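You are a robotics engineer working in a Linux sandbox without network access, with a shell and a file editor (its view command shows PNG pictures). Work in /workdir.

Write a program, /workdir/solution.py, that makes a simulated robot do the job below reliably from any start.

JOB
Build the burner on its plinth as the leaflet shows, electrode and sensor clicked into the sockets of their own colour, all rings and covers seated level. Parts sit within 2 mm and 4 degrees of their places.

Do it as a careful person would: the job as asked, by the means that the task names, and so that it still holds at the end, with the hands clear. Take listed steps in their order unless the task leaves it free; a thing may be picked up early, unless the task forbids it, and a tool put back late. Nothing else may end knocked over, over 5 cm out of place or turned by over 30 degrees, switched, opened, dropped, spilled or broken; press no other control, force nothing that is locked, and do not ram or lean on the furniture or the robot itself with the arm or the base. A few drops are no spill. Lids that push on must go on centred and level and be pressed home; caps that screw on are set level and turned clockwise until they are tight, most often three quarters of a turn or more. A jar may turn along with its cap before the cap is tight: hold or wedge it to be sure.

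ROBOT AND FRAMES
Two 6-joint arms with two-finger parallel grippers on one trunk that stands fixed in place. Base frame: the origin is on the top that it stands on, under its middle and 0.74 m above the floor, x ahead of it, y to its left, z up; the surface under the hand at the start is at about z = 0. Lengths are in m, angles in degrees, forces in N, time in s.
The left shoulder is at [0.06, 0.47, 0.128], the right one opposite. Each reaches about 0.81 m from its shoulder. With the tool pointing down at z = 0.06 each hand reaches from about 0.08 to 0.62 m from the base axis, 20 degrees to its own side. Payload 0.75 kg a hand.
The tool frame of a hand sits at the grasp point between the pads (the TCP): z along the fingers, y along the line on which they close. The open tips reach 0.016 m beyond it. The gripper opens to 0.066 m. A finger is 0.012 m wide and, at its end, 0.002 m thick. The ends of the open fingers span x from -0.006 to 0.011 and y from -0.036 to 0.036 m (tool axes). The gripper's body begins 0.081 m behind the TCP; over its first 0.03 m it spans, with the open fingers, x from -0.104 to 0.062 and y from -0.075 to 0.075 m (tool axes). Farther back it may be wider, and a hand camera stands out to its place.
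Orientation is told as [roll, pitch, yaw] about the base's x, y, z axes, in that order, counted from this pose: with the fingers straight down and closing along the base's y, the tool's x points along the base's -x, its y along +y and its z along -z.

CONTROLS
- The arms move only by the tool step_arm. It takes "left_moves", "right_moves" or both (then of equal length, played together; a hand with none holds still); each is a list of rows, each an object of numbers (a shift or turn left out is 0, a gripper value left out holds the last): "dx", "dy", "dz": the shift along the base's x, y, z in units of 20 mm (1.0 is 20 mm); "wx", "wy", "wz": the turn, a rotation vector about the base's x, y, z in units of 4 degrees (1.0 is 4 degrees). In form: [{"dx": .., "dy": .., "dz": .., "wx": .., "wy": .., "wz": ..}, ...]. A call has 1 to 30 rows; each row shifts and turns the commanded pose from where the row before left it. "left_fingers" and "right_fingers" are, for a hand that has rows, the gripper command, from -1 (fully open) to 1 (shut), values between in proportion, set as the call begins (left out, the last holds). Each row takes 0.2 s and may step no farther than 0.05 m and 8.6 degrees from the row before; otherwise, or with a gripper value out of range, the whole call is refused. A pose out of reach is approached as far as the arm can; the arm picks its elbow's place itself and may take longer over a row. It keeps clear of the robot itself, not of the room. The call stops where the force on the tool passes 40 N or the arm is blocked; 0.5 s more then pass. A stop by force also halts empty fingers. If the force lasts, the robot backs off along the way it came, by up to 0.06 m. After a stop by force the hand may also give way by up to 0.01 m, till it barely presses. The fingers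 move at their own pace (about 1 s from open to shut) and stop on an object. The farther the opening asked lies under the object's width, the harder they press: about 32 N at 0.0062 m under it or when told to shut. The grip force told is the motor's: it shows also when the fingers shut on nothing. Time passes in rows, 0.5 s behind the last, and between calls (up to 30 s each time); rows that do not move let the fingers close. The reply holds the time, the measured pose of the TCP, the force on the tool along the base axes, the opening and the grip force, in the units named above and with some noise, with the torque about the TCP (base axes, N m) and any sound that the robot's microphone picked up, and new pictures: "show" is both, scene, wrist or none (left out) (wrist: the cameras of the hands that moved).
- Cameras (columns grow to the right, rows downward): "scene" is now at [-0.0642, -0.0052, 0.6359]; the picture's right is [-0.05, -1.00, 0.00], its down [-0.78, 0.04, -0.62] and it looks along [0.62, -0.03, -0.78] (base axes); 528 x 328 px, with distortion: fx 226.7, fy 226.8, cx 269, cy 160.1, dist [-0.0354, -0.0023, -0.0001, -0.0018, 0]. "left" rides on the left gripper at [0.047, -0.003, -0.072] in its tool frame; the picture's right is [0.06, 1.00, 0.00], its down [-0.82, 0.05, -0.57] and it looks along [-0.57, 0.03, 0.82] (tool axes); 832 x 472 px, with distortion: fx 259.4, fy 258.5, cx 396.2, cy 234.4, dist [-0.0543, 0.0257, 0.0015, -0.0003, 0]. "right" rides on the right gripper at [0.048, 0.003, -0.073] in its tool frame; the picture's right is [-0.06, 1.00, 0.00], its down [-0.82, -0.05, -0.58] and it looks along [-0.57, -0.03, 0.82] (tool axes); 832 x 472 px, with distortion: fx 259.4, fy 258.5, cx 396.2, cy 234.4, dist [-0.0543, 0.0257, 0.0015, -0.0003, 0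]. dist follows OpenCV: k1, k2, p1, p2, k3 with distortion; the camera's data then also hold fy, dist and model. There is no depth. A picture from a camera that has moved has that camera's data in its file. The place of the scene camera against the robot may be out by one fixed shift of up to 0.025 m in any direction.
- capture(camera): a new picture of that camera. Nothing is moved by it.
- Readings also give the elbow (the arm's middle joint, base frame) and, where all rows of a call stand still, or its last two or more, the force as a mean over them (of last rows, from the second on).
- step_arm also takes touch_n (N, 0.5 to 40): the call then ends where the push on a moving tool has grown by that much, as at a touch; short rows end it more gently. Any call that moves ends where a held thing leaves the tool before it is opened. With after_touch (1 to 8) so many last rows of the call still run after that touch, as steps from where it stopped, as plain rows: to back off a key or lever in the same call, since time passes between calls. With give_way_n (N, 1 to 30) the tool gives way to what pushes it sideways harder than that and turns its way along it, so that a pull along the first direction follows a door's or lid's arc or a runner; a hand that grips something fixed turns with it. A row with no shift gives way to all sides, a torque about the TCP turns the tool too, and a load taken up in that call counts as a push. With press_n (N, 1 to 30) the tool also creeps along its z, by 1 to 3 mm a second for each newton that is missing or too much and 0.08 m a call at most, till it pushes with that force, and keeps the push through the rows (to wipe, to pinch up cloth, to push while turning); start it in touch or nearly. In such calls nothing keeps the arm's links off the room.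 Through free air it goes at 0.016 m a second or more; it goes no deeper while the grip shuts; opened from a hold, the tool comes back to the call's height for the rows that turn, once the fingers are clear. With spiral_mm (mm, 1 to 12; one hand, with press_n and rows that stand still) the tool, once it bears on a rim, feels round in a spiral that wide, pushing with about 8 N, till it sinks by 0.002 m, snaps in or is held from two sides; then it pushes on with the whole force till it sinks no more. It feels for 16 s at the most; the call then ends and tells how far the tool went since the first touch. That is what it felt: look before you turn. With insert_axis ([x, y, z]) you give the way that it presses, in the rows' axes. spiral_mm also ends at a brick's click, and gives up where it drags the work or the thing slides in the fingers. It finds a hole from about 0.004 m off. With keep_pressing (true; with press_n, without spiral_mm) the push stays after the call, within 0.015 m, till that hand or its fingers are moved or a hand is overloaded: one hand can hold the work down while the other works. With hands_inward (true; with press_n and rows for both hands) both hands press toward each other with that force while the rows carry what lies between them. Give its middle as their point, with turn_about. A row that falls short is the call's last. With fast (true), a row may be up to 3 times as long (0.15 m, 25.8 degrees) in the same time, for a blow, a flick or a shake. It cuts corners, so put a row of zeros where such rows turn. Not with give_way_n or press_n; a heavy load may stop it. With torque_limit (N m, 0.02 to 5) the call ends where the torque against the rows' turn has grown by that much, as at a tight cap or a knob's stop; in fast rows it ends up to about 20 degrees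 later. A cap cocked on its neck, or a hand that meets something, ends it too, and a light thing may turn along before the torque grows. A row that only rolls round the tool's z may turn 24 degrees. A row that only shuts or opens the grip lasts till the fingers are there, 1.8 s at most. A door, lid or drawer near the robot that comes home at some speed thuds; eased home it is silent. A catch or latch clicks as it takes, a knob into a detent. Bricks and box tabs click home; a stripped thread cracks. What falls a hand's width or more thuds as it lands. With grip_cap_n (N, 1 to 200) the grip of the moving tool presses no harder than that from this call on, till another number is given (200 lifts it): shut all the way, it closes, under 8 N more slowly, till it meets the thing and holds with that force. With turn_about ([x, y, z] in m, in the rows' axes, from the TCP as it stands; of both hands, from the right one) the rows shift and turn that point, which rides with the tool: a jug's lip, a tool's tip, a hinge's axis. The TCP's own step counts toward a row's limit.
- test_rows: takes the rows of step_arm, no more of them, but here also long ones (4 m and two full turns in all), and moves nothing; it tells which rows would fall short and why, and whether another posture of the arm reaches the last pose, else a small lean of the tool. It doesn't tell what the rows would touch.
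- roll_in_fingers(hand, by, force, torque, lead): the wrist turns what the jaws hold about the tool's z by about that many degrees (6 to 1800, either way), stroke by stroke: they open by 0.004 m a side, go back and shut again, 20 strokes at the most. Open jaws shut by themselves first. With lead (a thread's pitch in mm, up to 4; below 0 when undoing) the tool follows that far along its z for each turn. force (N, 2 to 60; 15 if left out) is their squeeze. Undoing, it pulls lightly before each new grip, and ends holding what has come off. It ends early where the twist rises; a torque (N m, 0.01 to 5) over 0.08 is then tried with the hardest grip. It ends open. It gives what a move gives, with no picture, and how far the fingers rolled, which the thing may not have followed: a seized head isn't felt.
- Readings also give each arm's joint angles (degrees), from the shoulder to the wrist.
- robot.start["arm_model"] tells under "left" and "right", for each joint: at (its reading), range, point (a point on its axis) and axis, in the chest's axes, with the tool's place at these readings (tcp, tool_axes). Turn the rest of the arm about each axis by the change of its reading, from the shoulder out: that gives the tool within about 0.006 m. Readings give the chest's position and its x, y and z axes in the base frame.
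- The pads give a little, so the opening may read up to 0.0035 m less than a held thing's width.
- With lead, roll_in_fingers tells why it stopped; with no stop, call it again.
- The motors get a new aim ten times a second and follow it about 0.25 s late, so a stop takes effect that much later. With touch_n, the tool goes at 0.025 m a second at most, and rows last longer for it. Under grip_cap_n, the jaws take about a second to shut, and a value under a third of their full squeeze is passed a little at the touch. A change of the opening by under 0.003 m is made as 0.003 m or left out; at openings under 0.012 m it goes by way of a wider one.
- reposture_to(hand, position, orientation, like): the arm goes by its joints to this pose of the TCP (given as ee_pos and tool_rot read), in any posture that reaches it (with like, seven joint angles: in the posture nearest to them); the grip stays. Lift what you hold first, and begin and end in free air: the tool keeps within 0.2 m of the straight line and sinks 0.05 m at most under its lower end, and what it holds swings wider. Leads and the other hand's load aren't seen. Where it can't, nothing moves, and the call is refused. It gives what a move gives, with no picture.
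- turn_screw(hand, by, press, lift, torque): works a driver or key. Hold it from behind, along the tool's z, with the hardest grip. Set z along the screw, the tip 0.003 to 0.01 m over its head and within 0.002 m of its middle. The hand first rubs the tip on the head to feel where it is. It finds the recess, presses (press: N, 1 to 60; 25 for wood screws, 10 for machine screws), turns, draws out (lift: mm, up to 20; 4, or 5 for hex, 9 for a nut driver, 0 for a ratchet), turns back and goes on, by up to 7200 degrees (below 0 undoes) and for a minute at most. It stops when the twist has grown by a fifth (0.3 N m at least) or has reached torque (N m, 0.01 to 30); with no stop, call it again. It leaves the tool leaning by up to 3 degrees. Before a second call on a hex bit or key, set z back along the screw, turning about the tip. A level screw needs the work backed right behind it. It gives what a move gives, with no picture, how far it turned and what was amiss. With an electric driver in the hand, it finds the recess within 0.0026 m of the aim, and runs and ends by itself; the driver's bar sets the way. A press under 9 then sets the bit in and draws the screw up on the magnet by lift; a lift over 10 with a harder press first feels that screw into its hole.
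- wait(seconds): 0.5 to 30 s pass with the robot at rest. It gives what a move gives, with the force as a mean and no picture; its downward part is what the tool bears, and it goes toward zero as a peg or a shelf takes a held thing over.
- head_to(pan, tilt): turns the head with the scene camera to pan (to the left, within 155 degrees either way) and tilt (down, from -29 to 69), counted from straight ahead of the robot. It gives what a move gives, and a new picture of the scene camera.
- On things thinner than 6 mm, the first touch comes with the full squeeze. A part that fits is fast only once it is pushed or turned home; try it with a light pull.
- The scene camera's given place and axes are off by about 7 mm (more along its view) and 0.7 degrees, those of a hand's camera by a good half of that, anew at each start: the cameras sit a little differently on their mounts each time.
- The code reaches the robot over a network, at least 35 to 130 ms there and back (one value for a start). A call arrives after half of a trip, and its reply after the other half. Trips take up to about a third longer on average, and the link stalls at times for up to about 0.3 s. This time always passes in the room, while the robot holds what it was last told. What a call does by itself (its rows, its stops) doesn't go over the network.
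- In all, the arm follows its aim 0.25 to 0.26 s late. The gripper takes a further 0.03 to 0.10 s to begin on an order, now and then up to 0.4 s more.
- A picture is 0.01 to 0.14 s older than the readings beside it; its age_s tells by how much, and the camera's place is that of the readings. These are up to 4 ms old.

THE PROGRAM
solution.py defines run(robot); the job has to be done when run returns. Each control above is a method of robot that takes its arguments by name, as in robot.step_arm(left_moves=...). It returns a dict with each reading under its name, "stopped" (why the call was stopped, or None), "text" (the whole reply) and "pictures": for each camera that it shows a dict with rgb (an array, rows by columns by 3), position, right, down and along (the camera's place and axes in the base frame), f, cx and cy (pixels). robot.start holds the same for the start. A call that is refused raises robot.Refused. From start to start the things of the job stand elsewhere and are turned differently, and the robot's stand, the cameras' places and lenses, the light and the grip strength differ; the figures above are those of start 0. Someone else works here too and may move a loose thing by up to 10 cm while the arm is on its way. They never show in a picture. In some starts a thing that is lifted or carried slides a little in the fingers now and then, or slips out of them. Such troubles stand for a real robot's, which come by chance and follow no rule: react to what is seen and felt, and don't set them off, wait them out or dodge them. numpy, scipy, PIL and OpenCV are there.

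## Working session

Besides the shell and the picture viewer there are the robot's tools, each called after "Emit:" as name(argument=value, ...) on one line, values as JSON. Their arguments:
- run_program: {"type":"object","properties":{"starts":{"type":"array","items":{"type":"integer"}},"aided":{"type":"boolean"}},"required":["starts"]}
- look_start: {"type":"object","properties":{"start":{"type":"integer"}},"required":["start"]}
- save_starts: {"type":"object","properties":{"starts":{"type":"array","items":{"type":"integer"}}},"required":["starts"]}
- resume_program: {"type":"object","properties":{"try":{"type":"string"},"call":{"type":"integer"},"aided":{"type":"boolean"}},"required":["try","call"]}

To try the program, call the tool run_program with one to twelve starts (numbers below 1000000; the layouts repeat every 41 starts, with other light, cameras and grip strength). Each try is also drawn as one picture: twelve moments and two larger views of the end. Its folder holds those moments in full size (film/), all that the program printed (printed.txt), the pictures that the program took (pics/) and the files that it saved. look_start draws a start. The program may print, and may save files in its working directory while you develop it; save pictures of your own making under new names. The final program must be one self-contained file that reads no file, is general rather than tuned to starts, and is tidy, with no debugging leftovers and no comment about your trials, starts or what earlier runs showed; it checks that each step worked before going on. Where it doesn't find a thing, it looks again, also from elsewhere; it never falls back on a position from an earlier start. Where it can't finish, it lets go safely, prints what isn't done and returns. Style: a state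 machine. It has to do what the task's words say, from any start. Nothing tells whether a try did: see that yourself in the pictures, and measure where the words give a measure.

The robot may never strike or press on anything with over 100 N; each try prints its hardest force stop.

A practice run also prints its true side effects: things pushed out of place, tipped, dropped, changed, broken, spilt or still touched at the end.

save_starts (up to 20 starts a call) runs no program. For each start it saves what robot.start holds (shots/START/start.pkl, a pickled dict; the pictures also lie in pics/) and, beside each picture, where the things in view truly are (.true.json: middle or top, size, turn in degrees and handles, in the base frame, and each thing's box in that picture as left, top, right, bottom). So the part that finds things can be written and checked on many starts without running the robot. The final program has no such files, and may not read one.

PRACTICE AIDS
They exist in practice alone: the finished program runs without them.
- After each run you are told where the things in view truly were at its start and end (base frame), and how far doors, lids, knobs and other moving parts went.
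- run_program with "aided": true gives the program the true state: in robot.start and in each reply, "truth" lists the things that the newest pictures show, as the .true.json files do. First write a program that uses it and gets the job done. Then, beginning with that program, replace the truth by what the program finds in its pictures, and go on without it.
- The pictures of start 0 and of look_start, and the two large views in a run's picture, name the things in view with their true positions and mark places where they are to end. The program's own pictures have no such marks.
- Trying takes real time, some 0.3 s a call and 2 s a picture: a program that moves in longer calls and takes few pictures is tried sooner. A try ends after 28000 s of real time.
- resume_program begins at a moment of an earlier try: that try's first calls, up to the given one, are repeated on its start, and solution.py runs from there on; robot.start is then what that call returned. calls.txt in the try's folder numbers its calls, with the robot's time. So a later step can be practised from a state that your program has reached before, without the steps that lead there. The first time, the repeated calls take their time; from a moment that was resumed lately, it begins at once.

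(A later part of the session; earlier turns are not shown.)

Emit:
run_program(starts=[144,145,146,147,148,149,150,151,152,153,154,155], aided=false)

```text
start 144: the program ran to its end; ended at 738 s after 544 calls; force stops 0; side effects: none; picture: runs/037_start144/film.png
truly, at the start (base frame, m): burner plinth middle [0.305, -0.008, 0.023], turned -96.0 degrees; mixing tube middle [0.159, 0.136, 0.017], turned 138.0 degrees; spoked burner head middle [0.375, 0.216, 0.023], turned 155.0 degrees; brass flame ring middle [0.324, 0.394, 0.019], turned 27.0 degrees; black cover ring middle [0.405, -0.24, 0.019], turned -90.0 degrees; small brass crown middle [0.304, -0.352, 0.022], turned 54.0 degrees; small black cover middle [0.295, -0.193, 0.02], turned -179.0 degrees; spark electrode middle [0.435, -0.385, 0.036], turned -90.0 degrees; flame sensor middle [0.375, -0.385, 0.036], turned -90.0 degrees; burner parts board middle [0.34, -0.3, 0.012], turned -90.0 degrees; burner ring board middle [0.34, 0.26, 0.006], turned -90.0 degrees; burner leaflet middle [0.616, -0.013, 0.133], turned -90.0 degrees
truly, at the end (base frame, m): burner plinth middle [0.305, -0.008, 0.023], turned -96.0 degrees; mixing tube middle [0.305, -0.008, 0.05], turned 163.0 degrees; spoked burner head middle [0.305, -0.009, 0.05], turned -96.0 degrees; brass flame ring middle [0.305, -0.009, 0.062], turned -6.0 degrees; black cover ring middle [0.305, -0.009, 0.07], turned -56.0 degrees; small brass crown middle [0.305, -0.008, 0.065], turned 79.0 degrees; small black cover middle [0.305, -0.009, 0.076], turned 180.0 degrees; spark electrode middle [0.308, 0.024, 0.056], turned -36.0 degrees; flame sensor middle [0.337, -0.012, 0.056], turned -81.0 degrees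; burner parts board middle [0.34, -0.3, 0.012], turned -90.0 degrees; burner ring board middle [0.34, 0.26, 0.006], turned -90.0 degrees; teal t-shirt middle [0.246, -0.648, 0.022], its own corners (two of the hem, then the upper outer ends) [[0.269, -0.698, 0.003], [0.24, -0.644, 0.002], [0.307, -0.615, 0.001], [0.131, -0.692, 0.001]], the middle of its top edge [0.21, -0.603, 0.002], 22% lying open
mixing tube: it is not where it was seen
The burner is built.

start 145: the program ran to its end; ended at 748 s after 550 calls; force stops 0; side effects: none; picture: runs/037_start145/film.png
truly, at the start (base frame, m): burner plinth middle [0.265, -0.021, 0.023], turned -100.0 degrees; mixing tube middle [0.161, 0.157, 0.017], turned -123.0 degrees; spoked burner head middle [0.392, 0.226, 0.023], turned 45.0 degrees; brass flame ring middle [0.348, 0.391, 0.019], turned -7.0 degrees; black cover ring middle [0.375, -0.235, 0.019], turned 171.0 degrees; small brass crown middle [0.233, -0.316, 0.022], turned 85.0 degrees; small black cover middle [0.158, -0.265, 0.008], turned -25.0 degrees; spark electrode middle [0.435, -0.385, 0.036], turned -90.0 degrees; flame sensor middle [0.375, -0.385, 0.036], turned -90.0 degrees; burner ring board middle [0.332, 0.257, 0.006], turned -91.0 degrees; burner parts board middle [0.34, -0.3, 0.012], turned -90.0 degrees; burner leaflet middle [0.62, -0.008, 0.133], turned -89.0 degrees
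truly, at the end (base frame, m): burner plinth middle [0.265, -0.021, 0.023], turned -100.0 degrees; spoked burner head middle [0.266, -0.021, 0.05], turned -100.0 degrees; brass flame ring middle [0.265, -0.021, 0.062], turned -40.0 degrees; black cover ring middle [0.265, -0.021, 0.07], turned -153.0 degrees; small brass crown middle [0.266, -0.021, 0.065], turned 96.0 degrees; small black cover middle [0.266, -0.02, 0.076], turned 1.0 degrees; spark electrode middle [0.271, 0.011, 0.056], turned -40.0 degrees; flame sensor middle [0.297, -0.027, 0.056], turned -85.0 degrees; burner parts board middle [0.34, -0.3, 0.012], turned -90.0 degrees; burner ring board middle [0.332, 0.257, 0.006], turned -91.0 degrees; teal t-shirt middle [0.246, -0.648, 0.022], its own corners (two of the hem, then the upper outer ends) [[0.269, -0.698, 0.003], [0.24, -0.644, 0.002], [0.307, -0.615, 0.001], [0.131, -0.692, 0.001]], the middle of its top edge [0.21, -0.603, 0.002], 22% lying open
brass crown: it is not where it was seen
The burner is built.

start 146: the program ran to its end; ended at 757 s after 570 calls; force stops 0; side effects: none; picture: runs/037_start146/film.png
truly, at the start (base frame, m): burner plinth middle [0.3, -0.119, 0.023], turned -92.0 degrees; mixing tube middle [0.156, -0.064, 0.017], turned 77.0 degrees; spoked burner head middle [0.369, 0.123, 0.023], turned -52.0 degrees; brass flame ring middle [0.332, 0.298, 0.019], turned -83.0 degrees; black cover ring middle [0.405, -0.34, 0.019], turned -90.0 degrees; small brass crown middle [0.317, -0.48, 0.022], turned -138.0 degrees; small black cover middle [0.281, -0.266, 0.02], turned 172.0 degrees; spark electrode middle [0.435, -0.485, 0.036], turned -90.0 degrees; flame sensor middle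 [0.375, -0.485, 0.036], turned -90.0 degrees; burner parts board middle [0.34, -0.4, 0.012], turned -90.0 degrees; burner ring board middle [0.301, 0.186, 0.006], turned -92.0 degrees; teal t-shirt middle [0.246, -0.748, 0.022], its own corners (two of the hem, then the upper outer ends) [[0.269, -0.798, 0.003], [0.24, -0.744, 0.002], [0.307, -0.715, 0.001], [0.131, -0.792, 0.001]], the middle of its top edge [0.21, -0.703, 0.002], 22% lying open
truly, at the end (base frame, m): burner plinth middle [0.3, -0.119, 0.023], turned -92.0 degrees; mixing tube middle [0.3, -0.119, 0.05], turned 4.0 degrees; spoked burner head middle [0.3, -0.119, 0.05], turned -92.0 degrees; brass flame ring middle [0.3, -0.119, 0.062], turned -35.0 degrees; black cover ring middle [0.3, -0.119, 0.07], turned -74.0 degrees; small brass crown middle [0.3, -0.118, 0.065], turned -94.0 degrees; small black cover middle [0.299, -0.118, 0.076], turned 170.0 degrees; spark electrode middle [0.302, -0.087, 0.056], turned -31.0 degrees; flame sensor middle [0.333, -0.121, 0.056], turned -87.0 degrees; burner parts board middle [0.34, -0.4, 0.012], turned -90.0 degrees; burner ring board middle [0.301, 0.186, 0.006], turned -92.0 degrees; teal t-shirt middle [0.246, -0.748, 0.022], its own corners (two of the hem, then the upper outer ends) [[0.269, -0.798, 0.003], [0.24, -0.744, 0.002], [0.307, -0.715, 0.001], [0.131, -0.792, 0.001]], the middle of its top edge [0.21, -0.703, 0.002], 22% lying open
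spoked head: it does not go home
The burner is built.

start 147: the program ran to its end; ended at 653 s after 498 calls; force stops 0; side effects: none; picture: runs/037_start147/film.png
truly, at the start (base frame, m): burner plinth middle [0.3, -0.07, 0.023], turned -90.0 degrees; mixing tube middle [0.202, 0.091, 0.029], turned 58.0 degrees; spoked burner head middle [0.405, 0.151, 0.023], turned -49.0 degrees; brass flame ring middle [0.291, 0.363, 0.017], turned 81.0 degrees; black cover ring middle [0.393, -0.27, 0.019], turned -58.0 degrees; small brass crown middle [0.31, -0.436, 0.022], turned 50.0 degrees; small black cover middle [0.19, -0.289, 0.02], turned -148.0 degrees; spark electrode middle [0.435, -0.435, 0.036], turned -90.0 degrees; flame sensor middle [0.375, -0.435, 0.036], turned -90.0 degrees; burner parts board middle [0.34, -0.35, 0.012], turned -90.0 degrees; burner ring board middle [0.334, 0.21, 0.006], turned -89.0 degrees; teal t-shirt middle [0.245, -0.698, 0.022], its own corners (two of the hem, then the upper outer ends) [[0.268, -0.749, 0.003], [0.239, -0.694, 0.002], [0.307, -0.666, 0.001], [0.13, -0.742, 0.001]], the middle of its top edge [0.21, -0.653, 0.002], 22% lying open
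truly, at the end (base frame, m): burner plinth middle [0.3, -0.07, 0.023], turned -90.0 degrees; mixing tube middle [0.3, -0.07, 0.05], turned 2.0 degrees; spoked burner head middle [0.301, -0.071, 0.05], turned -89.0 degrees; brass flame ring middle [0.3, -0.07, 0.062], turned -28.0 degrees; black cover ring middle [0.299, -0.071, 0.07], turned -17.0 degrees; small brass crown middle [0.301, -0.07, 0.065], turned 90.0 degrees; small black cover middle [0.3, -0.071, 0.076], turned -143.0 degrees; spark electrode middle [0.3, -0.038, 0.056], turned -26.0 degrees; flame sensor middle [0.332, -0.07, 0.056], turned -48.0 degrees; burner parts board middle [0.34, -0.35, 0.012], turned -90.0 degrees; burner ring board middle [0.334, 0.21, 0.006], turned -89.0 degrees; teal t-shirt middle [0.245, -0.698, 0.022], its own corners (two of the hem, then the upper outer ends) [[0.268, -0.749, 0.003], [0.239, -0.694, 0.002], [0.307, -0.666, 0.001], [0.13, -0.742, 0.001]], the middle of its top edge [0.21, -0.653, 0.002], 22% lying open
The burner is built.

start 148: the program ran to its end; ended at 723 s after 550 calls; force stops 0; side effects: none; picture: runs/037_start148/film.png
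truly, at the start (base frame, m): burner plinth middle [0.32, -0.021, 0.023], turned 84.0 degrees; mixing tube middle [0.169, 0.033, 0.017], turned 23.0 degrees; spoked burner head middle [0.354, 0.199, 0.023], turned 16.0 degrees; brass flame ring middle [0.343, 0.389, 0.019], turned 22.0 degrees; black cover ring middle [0.405, -0.24, 0.019], turned -90.0 degrees; small brass crown middle [0.239, -0.315, 0.022], turned -4.0 degrees; small black cover middle [0.149, -0.267, 0.008], turned 40.0 degrees; spark electrode middle [0.435, -0.385, 0.036], turned -90.0 degrees; flame sensor middle [0.375, -0.385, 0.036], turned -90.0 degrees; burner parts board middle [0.34, -0.3, 0.012], turned -90.0 degrees; burner ring board middle [0.312, 0.272, 0.006], turned -89.0 degrees; burner leaflet middle [0.611, 0.002, 0.133], turned -91.0 degrees; teal t-shirt middle [0.245, -0.648, 0.022], its own corners (two of the hem, then the upper outer ends) [[0.268, -0.699, 0.003], [0.239, -0.644, 0.002], [0.307, -0.616, 0.001], [0.13, -0.692, 0.001]], the middle of its top edge [0.21, -0.603, 0.002], 22% lying open
truly, at the end (base frame, m): burner plinth middle [0.32, -0.021, 0.023], turned 84.0 degrees; mixing tube middle [0.32, -0.021, 0.05], turned 100.0 degrees; spoked burner head middle [0.32, -0.022, 0.05], turned 84.0 degrees; brass flame ring middle [0.319, -0.022, 0.062], turned -35.0 degrees; black cover ring middle [0.32, -0.022, 0.07], turned -64.0 degrees; small brass crown middle [0.319, -0.022, 0.065], turned -3.0 degrees; small black cover middle [0.319, -0.022, 0.076], turned -41.0 degrees; spark electrode middle [0.317, -0.053, 0.056], turned -41.0 degrees; flame sensor middle [0.288, -0.018, 0.056], turned -51.0 degrees; burner parts board middle [0.34, -0.3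, 0.012], turned -90.0 degrees; burner ring board middle [0.312, 0.272, 0.006], turned -89.0 degrees; teal t-shirt middle [0.245, -0.648, 0.022], its own corners (two of the hem, then the upper outer ends) [[0.268, -0.699, 0.003], [0.239, -0.644, 0.002], [0.307, -0.616, 0.001], [0.13, -0.692, 0.001]], the middle of its top edge [0.21, -0.603, 0.002], 22% lying open
brass ring: it does not sit well
The burner is built.

start 149: the program ran to its end; ended at 745 s after 541 calls; force stops 0; side effects: none; picture: runs/037_start149/film.png
truly, at the start (base frame, m): burner plinth middle [0.305, -0.005, 0.023], turned -87.0 degrees; mixing tube middle [0.157, 0.1, 0.017], turned -107.0 degrees; spoked burner head middle [0.449, 0.309, 0.023], turned -4.0 degrees; brass flame ring middle [0.271, 0.371, 0.019], turned -35.0 degrees; black cover ring middle [0.312, -0.237, 0.019], turned 66.0 degrees; small brass crown middle [0.287, -0.387, 0.022], turned 141.0 degrees; small black cover middle [0.173, -0.216, 0.01], turned 16.0 degrees; spark electrode middle [0.435, -0.385, 0.036], turned -90.0 degrees; flame sensor middle [0.375, -0.385, 0.036], turned -90.0 degrees; burner parts board middle [0.34, -0.3, 0.012], turned -90.0 degrees; burner leaflet middle [0.613, -0.058, 0.133], turned -88.0 degrees; burner ring board middle [0.34, 0.26, 0.006], turned -90.0 degrees
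truly, at the end (base frame, m): burner plinth middle [0.305, -0.005, 0.023], turned -87.0 degrees; mixing tube middle [0.305, -0.005, 0.05], turned -52.0 degrees; spoked burner head middle [0.306, -0.005, 0.05], turned -87.0 degrees; brass flame ring middle [0.306, -0.005, 0.062], turned -50.0 degrees; black cover ring middle [0.305, -0.005, 0.07], turned 99.0 degrees; small brass crown middle [0.306, -0.005, 0.065], turned 174.0 degrees; small black cover middle [0.306, -0.005, 0.076], turned -107.0 degrees; spark electrode middle [0.303, 0.027, 0.056], turned -42.0 degrees; flame sensor middle [0.338, -0.003, 0.056], turned -45.0 degrees; burner parts board middle [0.34, -0.3, 0.012], turned -90.0 degrees; burner ring board middle [0.34, 0.26, 0.006], turned -90.0 degrees; teal t-shirt middle [0.246, -0.648, 0.022], its own corners (two of the hem, then the upper outer ends) [[0.269, -0.698, 0.003], [0.24, -0.644, 0.002], [0.307, -0.615, 0.001], [0.131, -0.692, 0.001]], the middle of its top edge [0.21, -0.603, 0.002], 22% lying open
spoked head: it was moved
The burner is built.

start 150: the program ran to its end; ended at 683 s after 519 calls; force stops 0; side effects: none; picture: runs/037_start150/film.png
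truly, at the start (base frame, m): burner plinth middle [0.353, -0.025, 0.023], turned -98.0 degrees; mixing tube middle [0.171, -0.025, 0.017], turned 102.0 degrees; spoked burner head middle [0.401, 0.181, 0.023], turned -17.0 degrees; brass flame ring middle [0.291, 0.363, 0.019], turned -177.0 degrees; black cover ring middle [0.406, -0.26, 0.019], turned 82.0 degrees; small brass crown middle [0.269, -0.326, 0.022], turned 171.0 degrees; small black cover middle [0.149, -0.271, 0.008], turned 97.0 degrees; spark electrode middle [0.435, -0.385, 0.036], turned -90.0 degrees; flame sensor middle [0.375, -0.385, 0.036], turned -90.0 degrees; burner parts board middle [0.34, -0.3, 0.012], turned -90.0 degrees; burner ring board middle [0.34, 0.26, 0.006], turned -90.0 degrees; burner leaflet middle [0.61, -0.026, 0.133], turned -89.0 degrees
truly, at the end (base frame, m): burner plinth middle [0.353, -0.025, 0.023], turned -98.0 degrees; mixing tube middle [0.354, -0.025, 0.05], turned 29.0 degrees; spoked burner head middle [0.354, -0.025, 0.05], turned -98.0 degrees; brass flame ring middle [0.354, -0.024, 0.062], turned 108.0 degrees; black cover ring middle [0.354, -0.025, 0.07], turned 121.0 degrees; small brass crown middle [0.354, -0.024, 0.065], turned -178.0 degrees; small black cover middle [0.354, -0.025, 0.076], turned 103.0 degrees; spark electrode middle [0.358, 0.007, 0.056], turned -36.0 degrees; flame sensor middle [0.386, -0.03, 0.056], turned -97.0 degrees; burner parts board middle [0.34, -0.3, 0.012], turned -90.0 degrees; burner ring board middle [0.34, 0.26, 0.006], turned -90.0 degrees; teal t-shirt middle [0.245, -0.648, 0.022], its own corners (two of the hem, then the upper outer ends) [[0.268, -0.699, 0.003], [0.239, -0.644, 0.002], [0.307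, -0.616, 0.001], [0.13, -0.692, 0.001]], the middle of its top edge [0.21, -0.603, 0.002], 22% lying open
The burner is built.

start 151: the program ran to its end; ended at 849 s after 570 calls; force stops 0; side effects: none; picture: runs/037_start151/film.png
truly, at the start (base frame, m): burner plinth middle [0.3, -0.07, 0.023], turned -90.0 degrees; mixing tube middle [0.164, -0.043, 0.017], turned -5.0 degrees; spoked burner head middle [0.379, 0.132, 0.023], turned 62.0 degrees; brass flame ring middle [0.3, 0.319, 0.019], turned -161.0 degrees; black cover ring middle [0.371, -0.29, 0.019], turned -120.0 degrees; small brass crown middle [0.215, -0.399, 0.022], turned 101.0 degrees; small black cover middle [0.172, -0.292, 0.01], turned 83.0 degrees; spark electrode middle [0.435, -0.435, 0.036], turned -90.0 degrees; flame sensor middle [0.375, -0.435, 0.036], turned -90.0 degrees; burner parts board middle [0.34, -0.35, 0.012], turned -90.0 degrees; burner ring board middle [0.327, 0.209, 0.006], turned -87.0 degrees; burner leaflet middle [0.605, -0.07, 0.133], turned -90.0 degrees; teal t-shirt middle [0.246, -0.698, 0.022], its own corners (two of the hem, then the upper outer ends) [[0.269, -0.748, 0.003], [0.24, -0.694, 0.002], [0.307, -0.665, 0.001], [0.131, -0.742, 0.001]], the middle of its top edge [0.21, -0.653, 0.002], 22% lying open
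truly, at the end (base frame, m): burner plinth middle [0.3, -0.07, 0.023], turned -90.0 degrees; mixing tube middle [0.3, -0.069, 0.05], turned -85.0 degrees; spoked burner head middle [0.3, -0.069, 0.05], turned -90.0 degrees; brass flame ring middle [0.3, -0.069, 0.062], turned 114.0 degrees; black cover ring middle [0.3, -0.07, 0.07], turned -95.0 degrees; small brass crown middle [0.3, -0.069, 0.065], turned 113.0 degrees; small black cover middle [0.3, -0.069, 0.076], turned -42.0 degrees; spark electrode middle [0.3, -0.037, 0.056], turned -36.0 degrees; flame sensor middle [0.333, -0.07, 0.056], turned -49.0 degrees; burner parts board middle [0.339, -0.35, 0.012], turned -90.0 degrees; burner ring board middle [0.327, 0.209, 0.006], turned -87.0 degrees; teal t-shirt middle [0.246, -0.698, 0.022], its own corners (two of the hem, then the upper outer ends) [[0.269, -0.748, 0.003], [0.24, -0.694, 0.002], [0.307, -0.665, 0.001], [0.131, -0.742, 0.001]], the middle of its top edge [0.21, -0.653, 0.002], 22% lying open
spoked head: the arm was stopped on its way
The burner is built.

start 152: the program ran to its end; ended at 684 s after 500 calls; force stops 0; side effects: none; picture: runs/037_start152/film.png
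truly, at the start (base frame, m): burner plinth middle [0.219, -0.023, 0.023], turned 86.0 degrees; mixing tube middle [0.212, 0.155, 0.029], turned -36.0 degrees; spoked burner head middle [0.433, 0.319, 0.023], turned -142.0 degrees; brass flame ring middle [0.261, 0.398, 0.019], turned 105.0 degrees; black cover ring middle [0.405, -0.284, 0.019], turned -91.0 degrees; small brass crown middle [0.2, -0.401, 0.022], turned 28.0 degrees; small black cover middle [0.16, -0.242, 0.008], turned -147.0 degrees; spark electrode middle [0.435, -0.385, 0.036], turned -90.0 degrees; flame sensor middle [0.375, -0.385, 0.036], turned -90.0 degrees; burner parts board middle [0.34, -0.3, 0.012], turned -90.0 degrees; burner ring board middle [0.33, 0.264, 0.006], turned -86.0 degrees; burner leaflet middle [0.618, -0.015, 0.133], turned -90.0 degrees; teal t-shirt middle [0.245, -0.648, 0.022], its own corners (two of the hem, then the upper outer ends) [[0.268, -0.699, 0.003], [0.239, -0.644, 0.002], [0.307, -0.616, 0.001], [0.13, -0.692, 0.001]], the middle of its top edge [0.21, -0.603, 0.002], 22% lying open
truly, at the end (base frame, m): burner plinth middle [0.219, -0.023, 0.023], turned 86.0 degrees; mixing tube middle [0.219, -0.023, 0.05], turned -18.0 degrees; spoked burner head middle [0.219, -0.023, 0.05], turned 88.0 degrees; brass flame ring middle [0.219, -0.022, 0.062], turned 77.0 degrees; black cover ring middle [0.218, -0.023, 0.07], turned -51.0 degrees; small brass crown middle [0.219, -0.023, 0.065], turned 66.0 degrees; small black cover middle [0.219, -0.024, 0.076], turned -111.0 degrees; spark electrode middle [0.217, -0.055, 0.056], turned -16.0 degrees; flame sensor middle [0.187, -0.021, 0.056], turned 19.0 degrees; burner parts board middle [0.34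, -0.3, 0.012], turned -90.0 degrees; burner ring board middle [0.33, 0.264, 0.006], turned -86.0 degrees; teal t-shirt middle [0.245, -0.648, 0.022], its own corners (two of the hem, then the upper outer ends) [[0.268, -0.699, 0.003], [0.239, -0.644, 0.002], [0.307, -0.616, 0.001], [0.13, -0.692, 0.001]], the middle of its top edge [0.21, -0.603, 0.002], 22% lying open
The burner is built.

start 153: the program ran to its end; ended at 726 s after 534 calls; force stops 0; side effects: none; picture: runs/037_start153/film.png
truly, at the start (base frame, m): burner plinth middle [0.3, -0.02, 0.023], turned -90.0 degrees; mixing tube middle [0.148, -0.03, 0.017], turned 108.0 degrees; spoked burner head middle [0.22, 0.185, 0.023], turned 166.0 degrees; brass flame ring middle [0.279, 0.402, 0.019], turned -41.0 degrees; black cover ring middle [0.356, -0.267, 0.019], turned 171.0 degrees; small brass crown middle [0.254, -0.441, 0.022], turned 11.0 degrees; small black cover middle [0.158, -0.271, 0.01], turned -15.0 degrees; spark electrode middle [0.426, -0.405, 0.036], turned -91.0 degrees; flame sensor middle [0.366, -0.404, 0.036], turned -91.0 degrees; burner ring board middle [0.333, 0.257, 0.006], turned -90.0 degrees; burner parts board middle [0.333, -0.318, 0.012], turned -91.0 degrees
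truly, at the end (base frame, m): burner plinth middle [0.3, -0.02, 0.023], turned -90.0 degrees; mixing tube middle [0.3, -0.02, 0.05], turned 43.0 degrees; spoked burner head middle [0.301, -0.021, 0.05], turned -90.0 degrees; brass flame ring middle [0.301, -0.021, 0.062], turned -162.0 degrees; black cover ring middle [0.3, -0.021, 0.07], turned -153.0 degrees; small brass crown middle [0.301, -0.02, 0.065], turned 56.0 degrees; small black cover middle [0.301, -0.021, 0.076], turned -120.0 degrees; spark electrode middle [0.3, 0.012, 0.056], turned -34.0 degrees; flame sensor middle [0.333, -0.02, 0.056], turned -50.0 degrees; burner parts board middle [0.333, -0.319, 0.012], turned -91.0 degrees; burner ring board middle [0.333, 0.257, 0.006], turned -90.0 degrees; teal t-shirt middle [0.245, -0.648, 0.022], its own corners (two of the hem, then the upper outer ends) [[0.268, -0.699, 0.003], [0.239, -0.644, 0.002], [0.307, -0.616, 0.001], [0.13, -0.692, 0.001]], the middle of its top edge [0.21, -0.603, 0.002], 22% lying open
The burner is built.

start 154: the program ran to its end; ended at 1456 s after 791 calls; force stops 0; side effects: none; picture: runs/037_start154/film.png
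truly, at the start (base frame, m): burner plinth middle [0.302, -0.012, 0.023], turned -93.0 degrees; mixing tube middle [0.16, 0.112, 0.017], turned 13.0 degrees; spoked burner head middle [0.41, 0.2, 0.023], turned -50.0 degrees; brass flame ring middle [0.367, 0.368, 0.019], turned -85.0 degrees; black cover ring middle [0.393, -0.266, 0.019], turned -20.0 degrees; small brass crown middle [0.317, -0.394, 0.022], turned -91.0 degrees; small black cover middle [0.214, -0.234, 0.02], turned 23.0 degrees; spark electrode middle [0.428, -0.381, 0.036], turned -91.0 degrees; flame sensor middle [0.368, -0.38, 0.036], turned -91.0 degrees; burner parts board middle [0.335, -0.294, 0.012], turned -91.0 degrees; burner ring board middle [0.34, 0.26, 0.006], turned -90.0 degrees; burner leaflet middle [0.608, 0.101, 0.133], turned -90.0 degrees; teal t-shirt middle [0.245, -0.648, 0.022], its own corners (two of the hem, then the upper outer ends) [[0.268, -0.699, 0.003], [0.239, -0.644, 0.002], [0.307, -0.616, 0.001], [0.13, -0.692, 0.001]], the middle of its top edge [0.21, -0.603, 0.002], 22% lying open
truly, at the end (base frame, m): burner plinth middle [0.302, -0.012, 0.023], turned -93.0 degrees; mixing tube middle [0.16, 0.112, 0.017], turned 13.0 degrees; spoked burner head middle [0.315, 0.221, 0.023], turned -47.0 degrees; brass flame ring middle [0.367, 0.368, 0.019], turned -85.0 degrees; black cover ring middle [0.393, -0.266, 0.019], turned -20.0 degrees; small brass crown middle [0.316, -0.394, 0.022], turned -91.0 degrees; small black cover middle [0.214, -0.234, 0.02], turned 22.0 degrees; spark electrode middle [0.304, 0.021, 0.057], turned -33.0 degrees; flame sensor middle [0.367, -0.38, 0.036], turned -91.0 degrees; burner parts board middle [0.334,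 -0.294, 0.012], turned -91.0 degrees; burner ring board middle [0.34, 0.26, 0.006], turned -90.0 degrees; teal t-shirt middle [0.245, -0.648, 0.022], its own corners (two of the hem, then the upper outer ends) [[0.268, -0.699, 0.003], [0.239, -0.644, 0.002], [0.307, -0.616, 0.001], [0.13, -0.692, 0.001]], the middle of its top edge [0.21, -0.603, 0.002], 22% lying open
spark electrode: it is not on its seat
spark electrode: it is not where it was seen
spark electrode: it is not where it was seen
spark electrode: it is not where it was seen
spark electrode: it is not where it was seen
spark electrode: it is not where it was seen
spark electrode: it is not where it was seen
spark electrode: it is not where it was seen
spark electrode: it is not where it was seen
spark electrode: it is not where it was seen
spark electrode: it is not where it was seen
Not done: spark electrode, flame sensor, mixing tube, spoked head, brass ring, black ring, brass crown, black cover, latching both pins

start 155: the program ran to its end; ended at 721 s after 527 calls; force stops 0; side effects: none; picture: runs/037_start155/film.png
truly, at the start (base frame, m): burner plinth middle [0.305, -0.015, 0.023], turned -92.0 degrees; mixing tube middle [0.216, 0.162, 0.029], turned 20.0 degrees; spoked burner head middle [0.455, 0.31, 0.023], turned 175.0 degrees; brass flame ring middle [0.27, 0.334, 0.019], turned 1.0 degrees; black cover ring middle [0.341, -0.244, 0.019], turned -13.0 degrees; small brass crown middle [0.325, -0.475, 0.01], turned 29.0 degrees; small black cover middle [0.156, -0.272, 0.008], turned 82.0 degrees; spark electrode middle [0.435, -0.385, 0.036], turned -90.0 degrees; flame sensor middle [0.375, -0.385, 0.036], turned -90.0 degrees; burner parts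 board middle [0.34, -0.3, 0.012], turned -90.0 degrees; burner ring board middle [0.34, 0.26, 0.006], turned -90.0 degrees; burner leaflet middle [0.609, -0.039, 0.133], turned -90.0 degrees; teal t-shirt middle [0.246, -0.648, 0.022], its own corners (two of the hem, then the upper outer ends) [[0.269, -0.698, 0.003], [0.24, -0.644, 0.002], [0.307, -0.615, 0.001], [0.131, -0.692, 0.001]], the middle of its top edge [0.21, -0.603, 0.002], 22% lying open
truly, at the end (base frame, m): burner plinth middle [0.305, -0.015, 0.023], turned -92.0 degrees; mixing tube middle [0.304, -0.015, 0.05], turned 29.0 degrees; spoked burner head middle [0.305, -0.015, 0.05], turned -92.0 degrees; brass flame ring middle [0.304, -0.015, 0.062], turned -83.0 degrees; black cover ring middle [0.304, -0.015, 0.07], turned -21.0 degrees; small brass crown middle [0.304, -0.016, 0.065], turned 34.0 degrees; small black cover middle [0.305, -0.016, 0.076], turned 116.0 degrees; spark electrode middle [0.306, 0.017, 0.056], turned -45.0 degrees; flame sensor middle [0.337, -0.016, 0.056], turned -8.0 degrees; burner parts board middle [0.34, -0.3, 0.012], turned -90.0 degrees; burner ring board middle [0.34, 0.26, 0.006], turned -90.0 degrees; teal t-shirt middle [0.246, -0.648, 0.022], its own corners (two of the hem, then the upper outer ends) [[0.269, -0.698, 0.003], [0.24, -0.644, 0.002], [0.307, -0.615, 0.001], [0.131, -0.692, 0.001]], the middle of its top edge [0.21, -0.603, 0.002], 22% lying open
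The burner is built.
```

```bash
cd /workdir && cp solution.py final_v37.py && rm -rf src_v37 && cp -r src src_v37 && ls runs/037_start154 runs/037_start154/pics | head -80 && grep -n "wrist" runs/037_start154/calls.txt | head -5; head -5 runs/037_start154/calls.txt | cut -c1-300; cat replay.py | head -60; cat harness.py | head -80
```

```text
runs/037_start154:
calls.txt
film
film.png
pics
printed.txt
solution.py

runs/037_start154/pics:
000_left.json
000_left.png
000_right.json
000_right.png
000_scene.json
000_scene.png
006_scene.json
006_scene.png
010_left.json
010_left.png
013_left.json
013_left.png
017_left.json
017_left.png
021_left.json
021_left.png
025_left.json
025_left.png
028_left.json
028_left.png
036_right.json
036_right.png
039_right.json
039_right.png
043_right.json
043_right.png
047_right.json
047_right.png
051_right.json
051_right.png
054_right.json
054_right.png
060_scene.json
060_scene.png
063_left.json
063_left.png
067_left.json
067_left.png
071_left.json
071_left.png
074_left.json
074_left.png
080_right.json
080_right.png
084_right.json
084_right.png
087_right.json
087_right.png
090_right.json
090_right.png
095_right.json
095_right.png
098_right.json
098_right.png
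102_right.json
102_right.png
104_right.json
104_right.png
118_right.json
118_right.png
121_right.json
121_right.png
127_right.json
127_right.png
129_right.json
129_right.png
133_right.json
133_right.png
141_right.json
141_right.png
144_right.json
1 0.1 s test_rows
2 3.9 s step_arm
3 4.0 s test_rows
4 6.2 s step_arm
5 7.3 s head_to
# replay.py run start : replays a run's own solution on its log and dumps the inputs of every Hold.measure
import sys,pickle,os,time
import lg
rn,st=int(sys.argv[1]),int(sys.argv[2])
src=open(f'/workdir/runs/{rn:03d}_start{st}/solution.py').read()
L=lg.ld(rn,st)
os.makedirs(f'/tmp/rp{st}',exist_ok=True);os.chdir(f'/tmp/rp{st}')
exec(compile(src,'sol','exec'))
NOTES=open('notes.txt','w')
H=[]
old=Hold.measure
def measure(s,view):
    rec=dict(call=view.call,part=s.part.name,side=s.arm.side,gripped=s.gripped,before=s.frame,tool=s.arm.tool(view.joints),cam=view.frame,mount=s.arm.mount,opening=view.opening,
             hiders=[(JOB.table.stages.index(a),b) for a,b in view.hiders],seats=[p.seat for p in JOB.table.parts],now=s.arm.tool(),hold=id(s),plinth=JOB.plinth,taken=s.taken_from)
    old(s,view);rec['after']=s.frame;H.append(rec)
Hold.measure=measure
t=time.time()
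JOB=Job(Recorder(None,L))
try: JOB.run()
except BaseException as e: print('ended',repr(e))
pickle.dump(H,open(f'/workdir/snaps/holds_{rn}_{st}.pkl','wb'));print(st,len(H),len(LOG),len(L),time.time()-t)


# ================================================================ development harness
import os, pickle, time, traceback, glob
np.set_printoptions(precision=3, suppress=True, linewidth=200)
LOG = []
NOTES = None
def fmt(g): return str(np.round(g[:3] / MM, 1)) + str(np.round(g[3:] / DEG, 2))
def trace(*a):
    clock = next((o['clock'] for _, _, o in LOG[::-1] if 'clock' in o), 0)
    print(len(LOG) - 1, clock, *a, file=NOTES, flush=True)
def trace_view(v): v.call = len(LOG) - 1
def trace_tint(s, t): s.tint = np.round(t, 2)
def trace_keep(b): pickle.dump(([(a.errors, a.mount) for a in b.arms], b.plinth), open('cal.pkl', 'wb'))
def trace_search(*a): pass
def trace_(*a): pass
DRAWN = []
def trace_draw(views, shape, frame, at=None):
    for v in views:
        if not hasattr(v, 'call'): continue
        pts = v.pixels(carry(frame, v.outline(shape, frame)[0]))
        centre = carry(frame, UP * shape.height / 2 if at is None else at)
        size = 0.03 if at is not None else max(shape.radius * 1.25, shape.height * 0.7)
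        DRAWN.append((v.call, v.arm.side, np.float32(pts), v.pixels(centre), size * 259 / np.linalg.norm(centre - v.frame[:3, 3])))
class Recorder:
    def __init__(s, robot, past=()):
        s.robot = robot; s.past = list(past)
        s.start = s.past.pop(0)[2] if s.past else robot.start
        s.Refused = robot.Refused if robot else RuntimeError
        LOG.append(('start', {}, s.start))
    def __getattr__(s, name):
        def call(**k):
            if s.past:
                n, k0, o = s.past.pop(0)
                assert n == name, ('replay differs', len(LOG), n, name)
            elif s.robot is None: raise KeyboardInterrupt
            else: o = getattr(s.robot, name)(**k); o['wall'] = time.time()
            LOG.append((name, k, dict(o, pictures={c: {x: y for x, y in p.items() if x != 'rgb'} for c, p in (o.get('pictures') or {}).items()})))
            return o
        return call
real_run = run
def run(robot):
    global NOTES
    NOTES = open('notes.txt', 'w')
    try: real_run(Recorder(robot))
    except Exception: trace(traceback.format_exc()); print(traceback.format_exc()[-600:])
    finally: pickle.dump(LOG, open('log.pkl', 'wb')); pickle.dump(DRAWN, open('drawn.pkl', 'wb'))
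```

View /workdir/runs/037_start154/film.png

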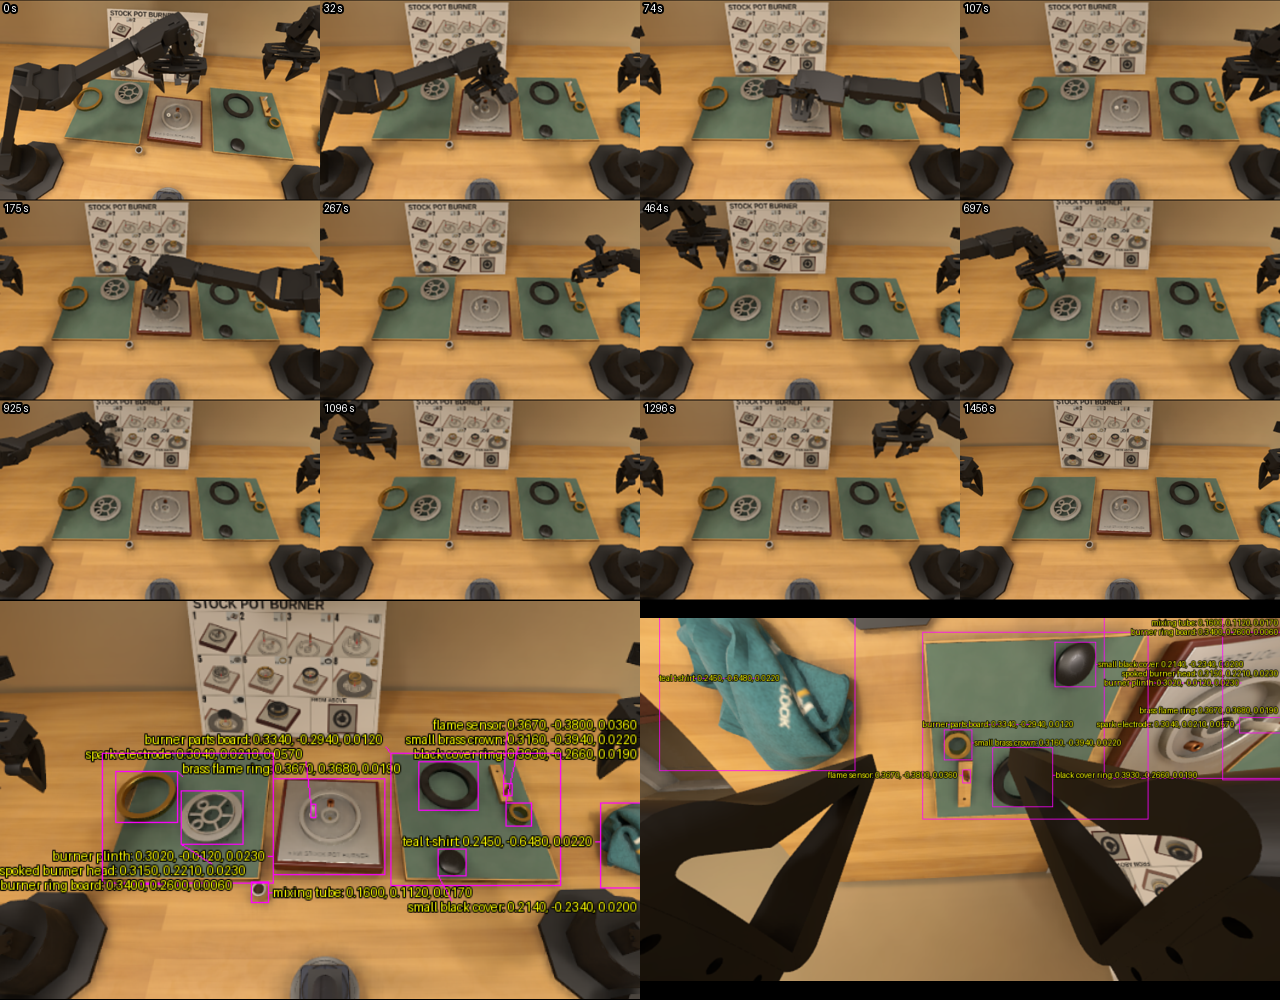

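```bash
cd /workdir && grep -n "trace" src/j_job.py src/g_part.py src/h_table.py | cut -c1-220; grep -h -i "verify" runs/03[1-6]_*/notes.txt | head -20; ls runs/037_start154/pics | grep png | tr '\n' ' '; cat sh.py; cat dv.py; cat ex19.py; cat resume.py
```

```text
src/j_job.py:53:        trace('hold', round(seen.match, 2), seen.count, fmt(gap(seen.frame @ inverse(gripped), np.eye(4))), 'slid', round(slid[np.argmax(gains)].match, 2), fmt(gap(slid[np.argmax(gains)].frame @ inverse(g
src/j_job.py:58:        trace_draw(views, shape, seen.frame)
src/j_job.py:79:            trace('==', state.__name__, self.part and self.part.name)
src/j_job.py:92:        trace('SETBACK', trouble)
src/j_job.py:149:        trace('inspect', round(seen.match, 2), seen.tint, (part.middle(seen.frame) - place) / MM, seen.frame[:3, 3], round(tilt_of(seen.frame) / DEG, 1))
src/j_job.py:150:        trace_draw(views, part.shape, seen.frame)
src/j_job.py:182:        trace('last look', round(seen.match, 2), round(last.match, 2), np.round(tint_of(part.round_shape, seen.frame, views), 2), fmt(gap(seen.frame, part.frame)))
src/j_job.py:183:        trace_draw(views, part.shape, seen.frame)
src/j_job.py:213:            trace('reach', fmt(error), 'landing', landing / MM)
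src/j_job.py:250:        trace('plinth', round(seen.match, 2), seen.count, fmt(gap(seen.frame, self.plinth)))
src/j_job.py:251:        trace_draw(views, self.table.core(), seen.frame, self.seat[:3, 3])
src/j_job.py:293:        trace('aligned', fmt(self.offset(hold.place())))
src/j_job.py:301:            trace('dipped', fmt(self.offset(hold.place())), arm.force)
src/j_job.py:305:            trace('sunk', fmt(self.offset(hold.place())))
src/j_job.py:307:            trace('in', fmt(self.offset(hold.place())))
src/j_job.py:336:        trace('relaxed', fmt(self.offset(self.hold.place())), arm.force)
src/j_job.py:338:        trace('let go', fmt(self.offset(self.hold.place())), arm.force)
src/j_job.py:359:        trace('verify', round(seen.match, 2), seen.tint, fmt(offset), 'level', round(level.match, 2), self.offset(level.frame)[:3] / MM)
src/j_job.py:360:        trace_draw(views, part.shape, seen.frame)
src/j_job.py:406:            trace('pressed', fmt(gap(arm.tool(), goal)), arm.force)
src/g_part.py:137:        trace_tint(seen, tint)
src/h_table.py:17:        trace('sockets', np.round(warmths, 2))
src/h_table.py:54:        trace('find plinth', round(seen.match, 2), fmt(gap(seen.frame, bench.plinth)))
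src/h_table.py:79:        trace('fixtures', len(self.boards), round(seen.match, 2), seen.frame[:3, 3])
src/h_table.py:171:                trace_search(part, seen)
src/h_table.py:177:        trace('search', part.name, round(best, 2), None if part.frame is None else (part.middle(), round(tilt_of(part.frame) / DEG)))
src/h_table.py:196:        trace('track down', part.name, len(frames) - len(changes), *[f'{np.round(place[:2] / MM)} {score:.2f}*{self.novelty(part, place)}' for place, score in changes[:5]])
118 202.2 == verify spark electrode
124 207.6 verify 0.44 [0.77 0.2 ] [-0.6  0.   1.6][-0.03  2.14 -0.05] level 0.4 [0.335 0.006 1.709]
182 283.9 == verify flame sensor
188 290.2 verify 0.46 [0.62 0.43] [-0.8  0.   1.1][ 0.26  1.27 -0.  ] level 0.45 [-0.198 -0.077  1.06 ]
241 353.8 == verify mixing tube
247 359.7 verify 0.63 [0.65 0.19] [ 0.2  0.1 -0.2][-0.28  0.07  0.  ] level 0.62 [ 0.252  0.267 -0.155]
298 427.1 == verify spoked head
304 432.5 verify 0.56 [0.92 0.14] [0.4 0.3 0.1][-0.11 -0.25 -0.48] level 0.55 [0.342 0.332 0.146]
343 488.7 == verify brass ring
349 494.4 verify 0.38 [0.69 0.52] [-1.3  0.   0.2][-0.28 -0.68  0.  ] level 0.38 [-1.311 -0.051  0.325]
391 551.7 == verify black ring
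397 557.2 verify 0.49 [0.31 0.19] [-0.  -0.8 -0.4][ 0.29 -0.4  -0.  ] level 0.49 [-0.007 -0.759 -0.393]
455 628.5 == verify brass crown
461 634.4 verify 0.44 [0.51 0.51] [ 0.8 -0.2 -0.2][-0.    0.32 -0.  ] level 0.44 [ 0.908 -0.175 -0.262]
500 682.0 == verify black cover
506 687.5 verify 0.53 [0.28 0.21] [ 2.  -0.8 -0.5][-1.26 -1.37 -0.  ] level 0.5 [ 1.751 -0.567 -0.509]
539 728.9 == verify black cover
545 734.4 verify 0.68 [0.29 0.21] [-0.6 -0.  -0.3][-1.03  0.46 -0.  ] level 0.67 [-0.558  0.132 -0.364]
185 263.8 == verify spark electrode
191 269.3 verify 0.52 [0.76 0.22] [-0.4  0.3  1.3][0.38 0.68 0.  ] level 0.51 [-0.079  0.136  1.246]
000_left.png 000_right.png 000_scene.png 006_scene.png 010_left.png 013_left.png 017_left.png 021_left.png 025_left.png 028_left.png 036_right.png 039_right.png 043_right.png 047_right.png 051_right.png 054_right.png 060_scene.png 063_left.png 067_left.png 071_left.png 074_left.png 080_right.png 084_right.png 087_right.png 090_right.png 095_right.png 098_right.png 102_right.png 104_right.png 118_right.png 121_right.png 127_right.png 129_right.png 133_right.png 141_right.png 144_right.png 150_left.png 154_left.png 157_left.png 160_left.png 166_right.png 169_right.png 172_right.png 175_right.png 179_right.png 182_right.png 185_right.png 188_right.png 192_right.png 199_left.png 202_left.png 205_left.png 208_left.png 212_left.png 215_left.png 218_left.png 221_left.png 226_right.png 230_right.png 233_right.png 236_right.png 239_right.png 242_right.png 245_right.png 248_right.png 255_left.png 258_left.png 261_left.png 264_left.png 268_left.png 275_left.png 278_left.png 281_left.png 284_left.png 287_left.png 290_left.png 294_left.png 297_left.png 302_right.png 305_right.png 308_right.png 311_right.png 314_right.png 317_right.png 321_right.png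 324_right.png 330_left.png 333_left.png 336_left.png 339_left.png 342_left.png 349_left.png 352_left.png 355_left.png 358_left.png 361_left.png 364_left.png 367_left.png 370_left.png 376_right.png 379_right.png 382_right.png 385_right.png 388_right.png 391_right.png 394_right.png 397_right.png 403_left.png 406_left.png 409_left.png 412_left.png 415_left.png 422_left.png 425_left.png 428_left.png 431_left.png 434_left.png 437_left.png 440_left.png 443_left.png 448_right.png 451_right.png 455_right.png 458_right.png 461_right.png 464_right.png 467_right.png 470_right.png 476_left.png 479_left.png 482_left.png 485_left.png 488_left.png 495_left.png 498_left.png 501_left.png 504_left.png 507_left.png 510_left.png 513_left.png 516_left.png 521_right.png 524_right.png 527_right.png 530_right.png 533_right.png 537_right.png 540_right.png 543_right.png 548_left.png 552_left.png 555_left.png 558_left.png 561_left.png 567_left.png 570_left.png 573_left.png 576_left.png 580_left.png 583_left.png 586_left.png 589_left.png 594_right.png 597_right.png 600_right.png 603_right.png 606_right.png 609_right.png 612_right.png 615_right.png 621_left.png 624_left.png 627_left.png 630_left.png 633_left.png 639_left.png 642_left.png 645_left.png 648_left.png 652_left.png 655_left.png 658_left.png 661_left.png 666_right.png 669_right.png 672_right.png 675_right.png 678_right.png 681_right.png 684_right.png 687_right.png 691_right.png 694_right.png 697_right.png 700_right.png 703_right.png 709_left.png 712_left.png 715_left.png 719_left.png 722_left.png 725_left.png 728_left.png 731_left.png 736_right.png 739_right.png 742_right.png 745_right.png 748_right.png 751_right.png 754_right.png 757_right.png 761_right.png 764_right.png 767_right.png 770_right.png 773_right.png 779_left.png 782_left.png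 785_left.png 788_left.png 791_left.png 794_left.png 797_left.png 800_left.png 806_right.png 809_right.png 812_right.png 815_right.png 818_right.png 821_right.png 824_right.png 827_right.png 830_right.png 833_right.png 836_right.png 839_right.png 842_right.png # sh.py run:start:first:last ... [cols] : overlays drawn by the program between these calls
import sys,pickle,glob,numpy as np,cv2
from lg import tile,crop,ld
A=sys.argv[1:];cols=int(A.pop()) if ':' not in A[-1] else 5;W=1700//cols;ims=[];lab=[]
for spec in A:
    r,st,a,b=map(int,spec.split(':'));d=f'runs/{r:03d}_start{st}';L=ld(r,st);D=pickle.load(open(d+'/drawn.pkl','rb'))
    for call,side,pts,c,r in D:
        if a<=call<=b:
            w=2*r*1.15;sc=W/w;im=L[call][2]['pictures'][side]['rgb']
            im=np.ascontiguousarray((255*(crop(np.float32(im),*c,w,w,sc,False).clip(0,255)/255)**.65).astype(np.uint8))
            for p in pts: cv2.circle(im,tuple(int(x) for x in (p-c+w/2)*sc*16),12,(0,255,255),-1,cv2.LINE_AA,4)
            ims.append(im[::-1,::-1]);lab.append(f'{st}:{call}')
    del L
tile(ims,cols,labels=lab)
# development helpers on top of the solution's sources
import glob,pickle,json,sys,time,os
def trace(*a): pass
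def trace_tint(s,t): s.tint=np.round(t,2)
FOUND=[]
def trace_search(p,s): FOUND.append((p,s))
def trace_draw(*a): pass
def trace_(*a): pass
def trace_view(v): pass
def trace_keep(*a): pass
def trace_spots(f):
    global SPOTS;SPOTS=f
for f in sorted(glob.glob('/workdir/src/*.py')): exec(compile(open(f).read(),f,'exec'))
from lg import load,pics,tile,crop
np.set_printoptions(precision=2,suppress=True,linewidth=170)
def toolT(s,h): return pose(s[h+'_ee_pos'],Rotation.from_euler('xyz',s[h+'_tool_rot'],degrees=True).as_matrix()@FINGERS_DOWN)
def draw(view,items,centre,w,h,sc,gam=.7,rot=True):
    u,v=view.pixels(np.array(centre,float)) if len(centre)==3 else centre
    im=np.ascontiguousarray((255*(crop(view.image,u,v,w,h,sc,False).clip(0,255)/255)**gam).astype(np.uint8))
    for shape,frame in items:
        for a in view.pixels(carry(frame,view.outline(shape,frame)[0])):
            cv2.circle(im,(int((a[0]-u+w/2)*sc*16),int((a[1]-v+h/2)*sc*16)),13,(0,255,255),-1,cv2.LINE_AA,4)
    return im[::-1,::-1] if rot else im
def fmt(g): return str(np.round(g[:3]/MM,1))+str(np.round(g[3:]/DEG,2))
def truth0(i):
    T={}
    for f in glob.glob(f'/workdir/shots/{i}/pics/*.true.json'):
        for t in json.load(open(f))['things']: T[t['name']]=t
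    return T
class Fake:
    def __init__(s,L): s.start=L[0][2]
def views_of(L,arms,first=0,last=10**6):
    V=[]
    for i,(n,k,o) in enumerate(L):
        if n=='step_arm' and o.get('pictures') and first<=i<=last:
            for c,p in o['pictures'].items():
                a=[a for a in arms if a.side==c][0];a.read(o);v=View(p);v.arm,v.joints,v.opening,v.call=a,a.joints,a.opening,i;a.place(v);V.append(v)
    return V
from lg import ld
def bench(run,st,first=0,last=10**6):
    L=ld(run,st);b=Bench(Fake(L))
    f=f'/workdir/runs/{run:03d}_start{st}/cal.pkl'
    c,b.plinth=pickle.load(open(f if os.path.exists(f) else f'/workdir/cal/{run}_{st}.pkl','rb'))
    for a,x in zip(b.arms,c): a.set_errors(x[0]);a.mount=x[1]
    return b,views_of(L,b.arms,first,last),L
# practice: three of the larger parts are let fall on their way
def run(robot):
    job = Job(robot)
    rng = np.random.default_rng(int(abs(robot.start['left_ee_pos'][0] + robot.start['right_ee_pos'][1]) * 1e4))
    falls = set(rng.choice([p.name for p in job.table.parts[3:]], 3, replace=False))
    trace('PLAN', falls)
    real_lift = job.lift
    def lift():
        part, arm = job.part, job.arm
        if part.name not in falls: return real_lift()
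        falls.remove(part.name)
        start = arm.tool()
        up = job.table.travel_height() - part.frame[2, 3]
        arm.glide(shifted(start, UP * up), 6 * MM)
        way = (job.bench.plinth[:3, 3] - part.frame[:3, 3]) * (1, 1, 0)
        way *= 1 - rng.uniform(0.05, 0.17) / np.linalg.norm(way)
        arm.swing(shifted(arm.tool(), way + UP * 0.01))
        trace('DROP', part.name, job.hold.place()[:3, 3] - job.bench.plinth[:3, 3])
        arm.grip(WIDEST)
        arm.rise(0.02)
        job.hold.check()
    job.lift = lift
    job.run()

import pickle as _p
def restored(robot, name):
    S = _p.load(open(f'/workdir/snaps/state_{name}.pkl', 'rb'))
    robot.start = dict(S['start'], pictures={c: dict(p, rgb=np.zeros((472, 832, 3), np.uint8)) for c, p in S['pics'].items()})
    job = Job(robot); b, t = job.bench, job.table
    for a, d in zip(b.arms, S['arms']): vars(a).update(d)
    b.ear.latched, b.plinth = S['latched'], S['plinth']
    vars(t).update(S['table']); vars(job).update(S['job'])
    for p, d in zip(t.parts, S['parts']): vars(p).update(d)
    t.stages = [PLINTH]
    for part in t.parts: t.stages.append(t.stages[-1].joined(part.shape, part.seat / MM))
    job.part = None if S['part'] is None else t.parts[S['part']]
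    job.arm = None if S['arm'] is None else b.arms[S['arm']]
    if S['hold']:
        job.hold = Hold.__new__(Hold); vars(job.hold).update(S['hold'], arm=job.arm, part=job.part)
    return job
def go_on(job, state):
    real = job.calibrate
    def first():
        job.calibrate = real
        return getattr(job, state)
    job.calibrate = first
    job.run()
```

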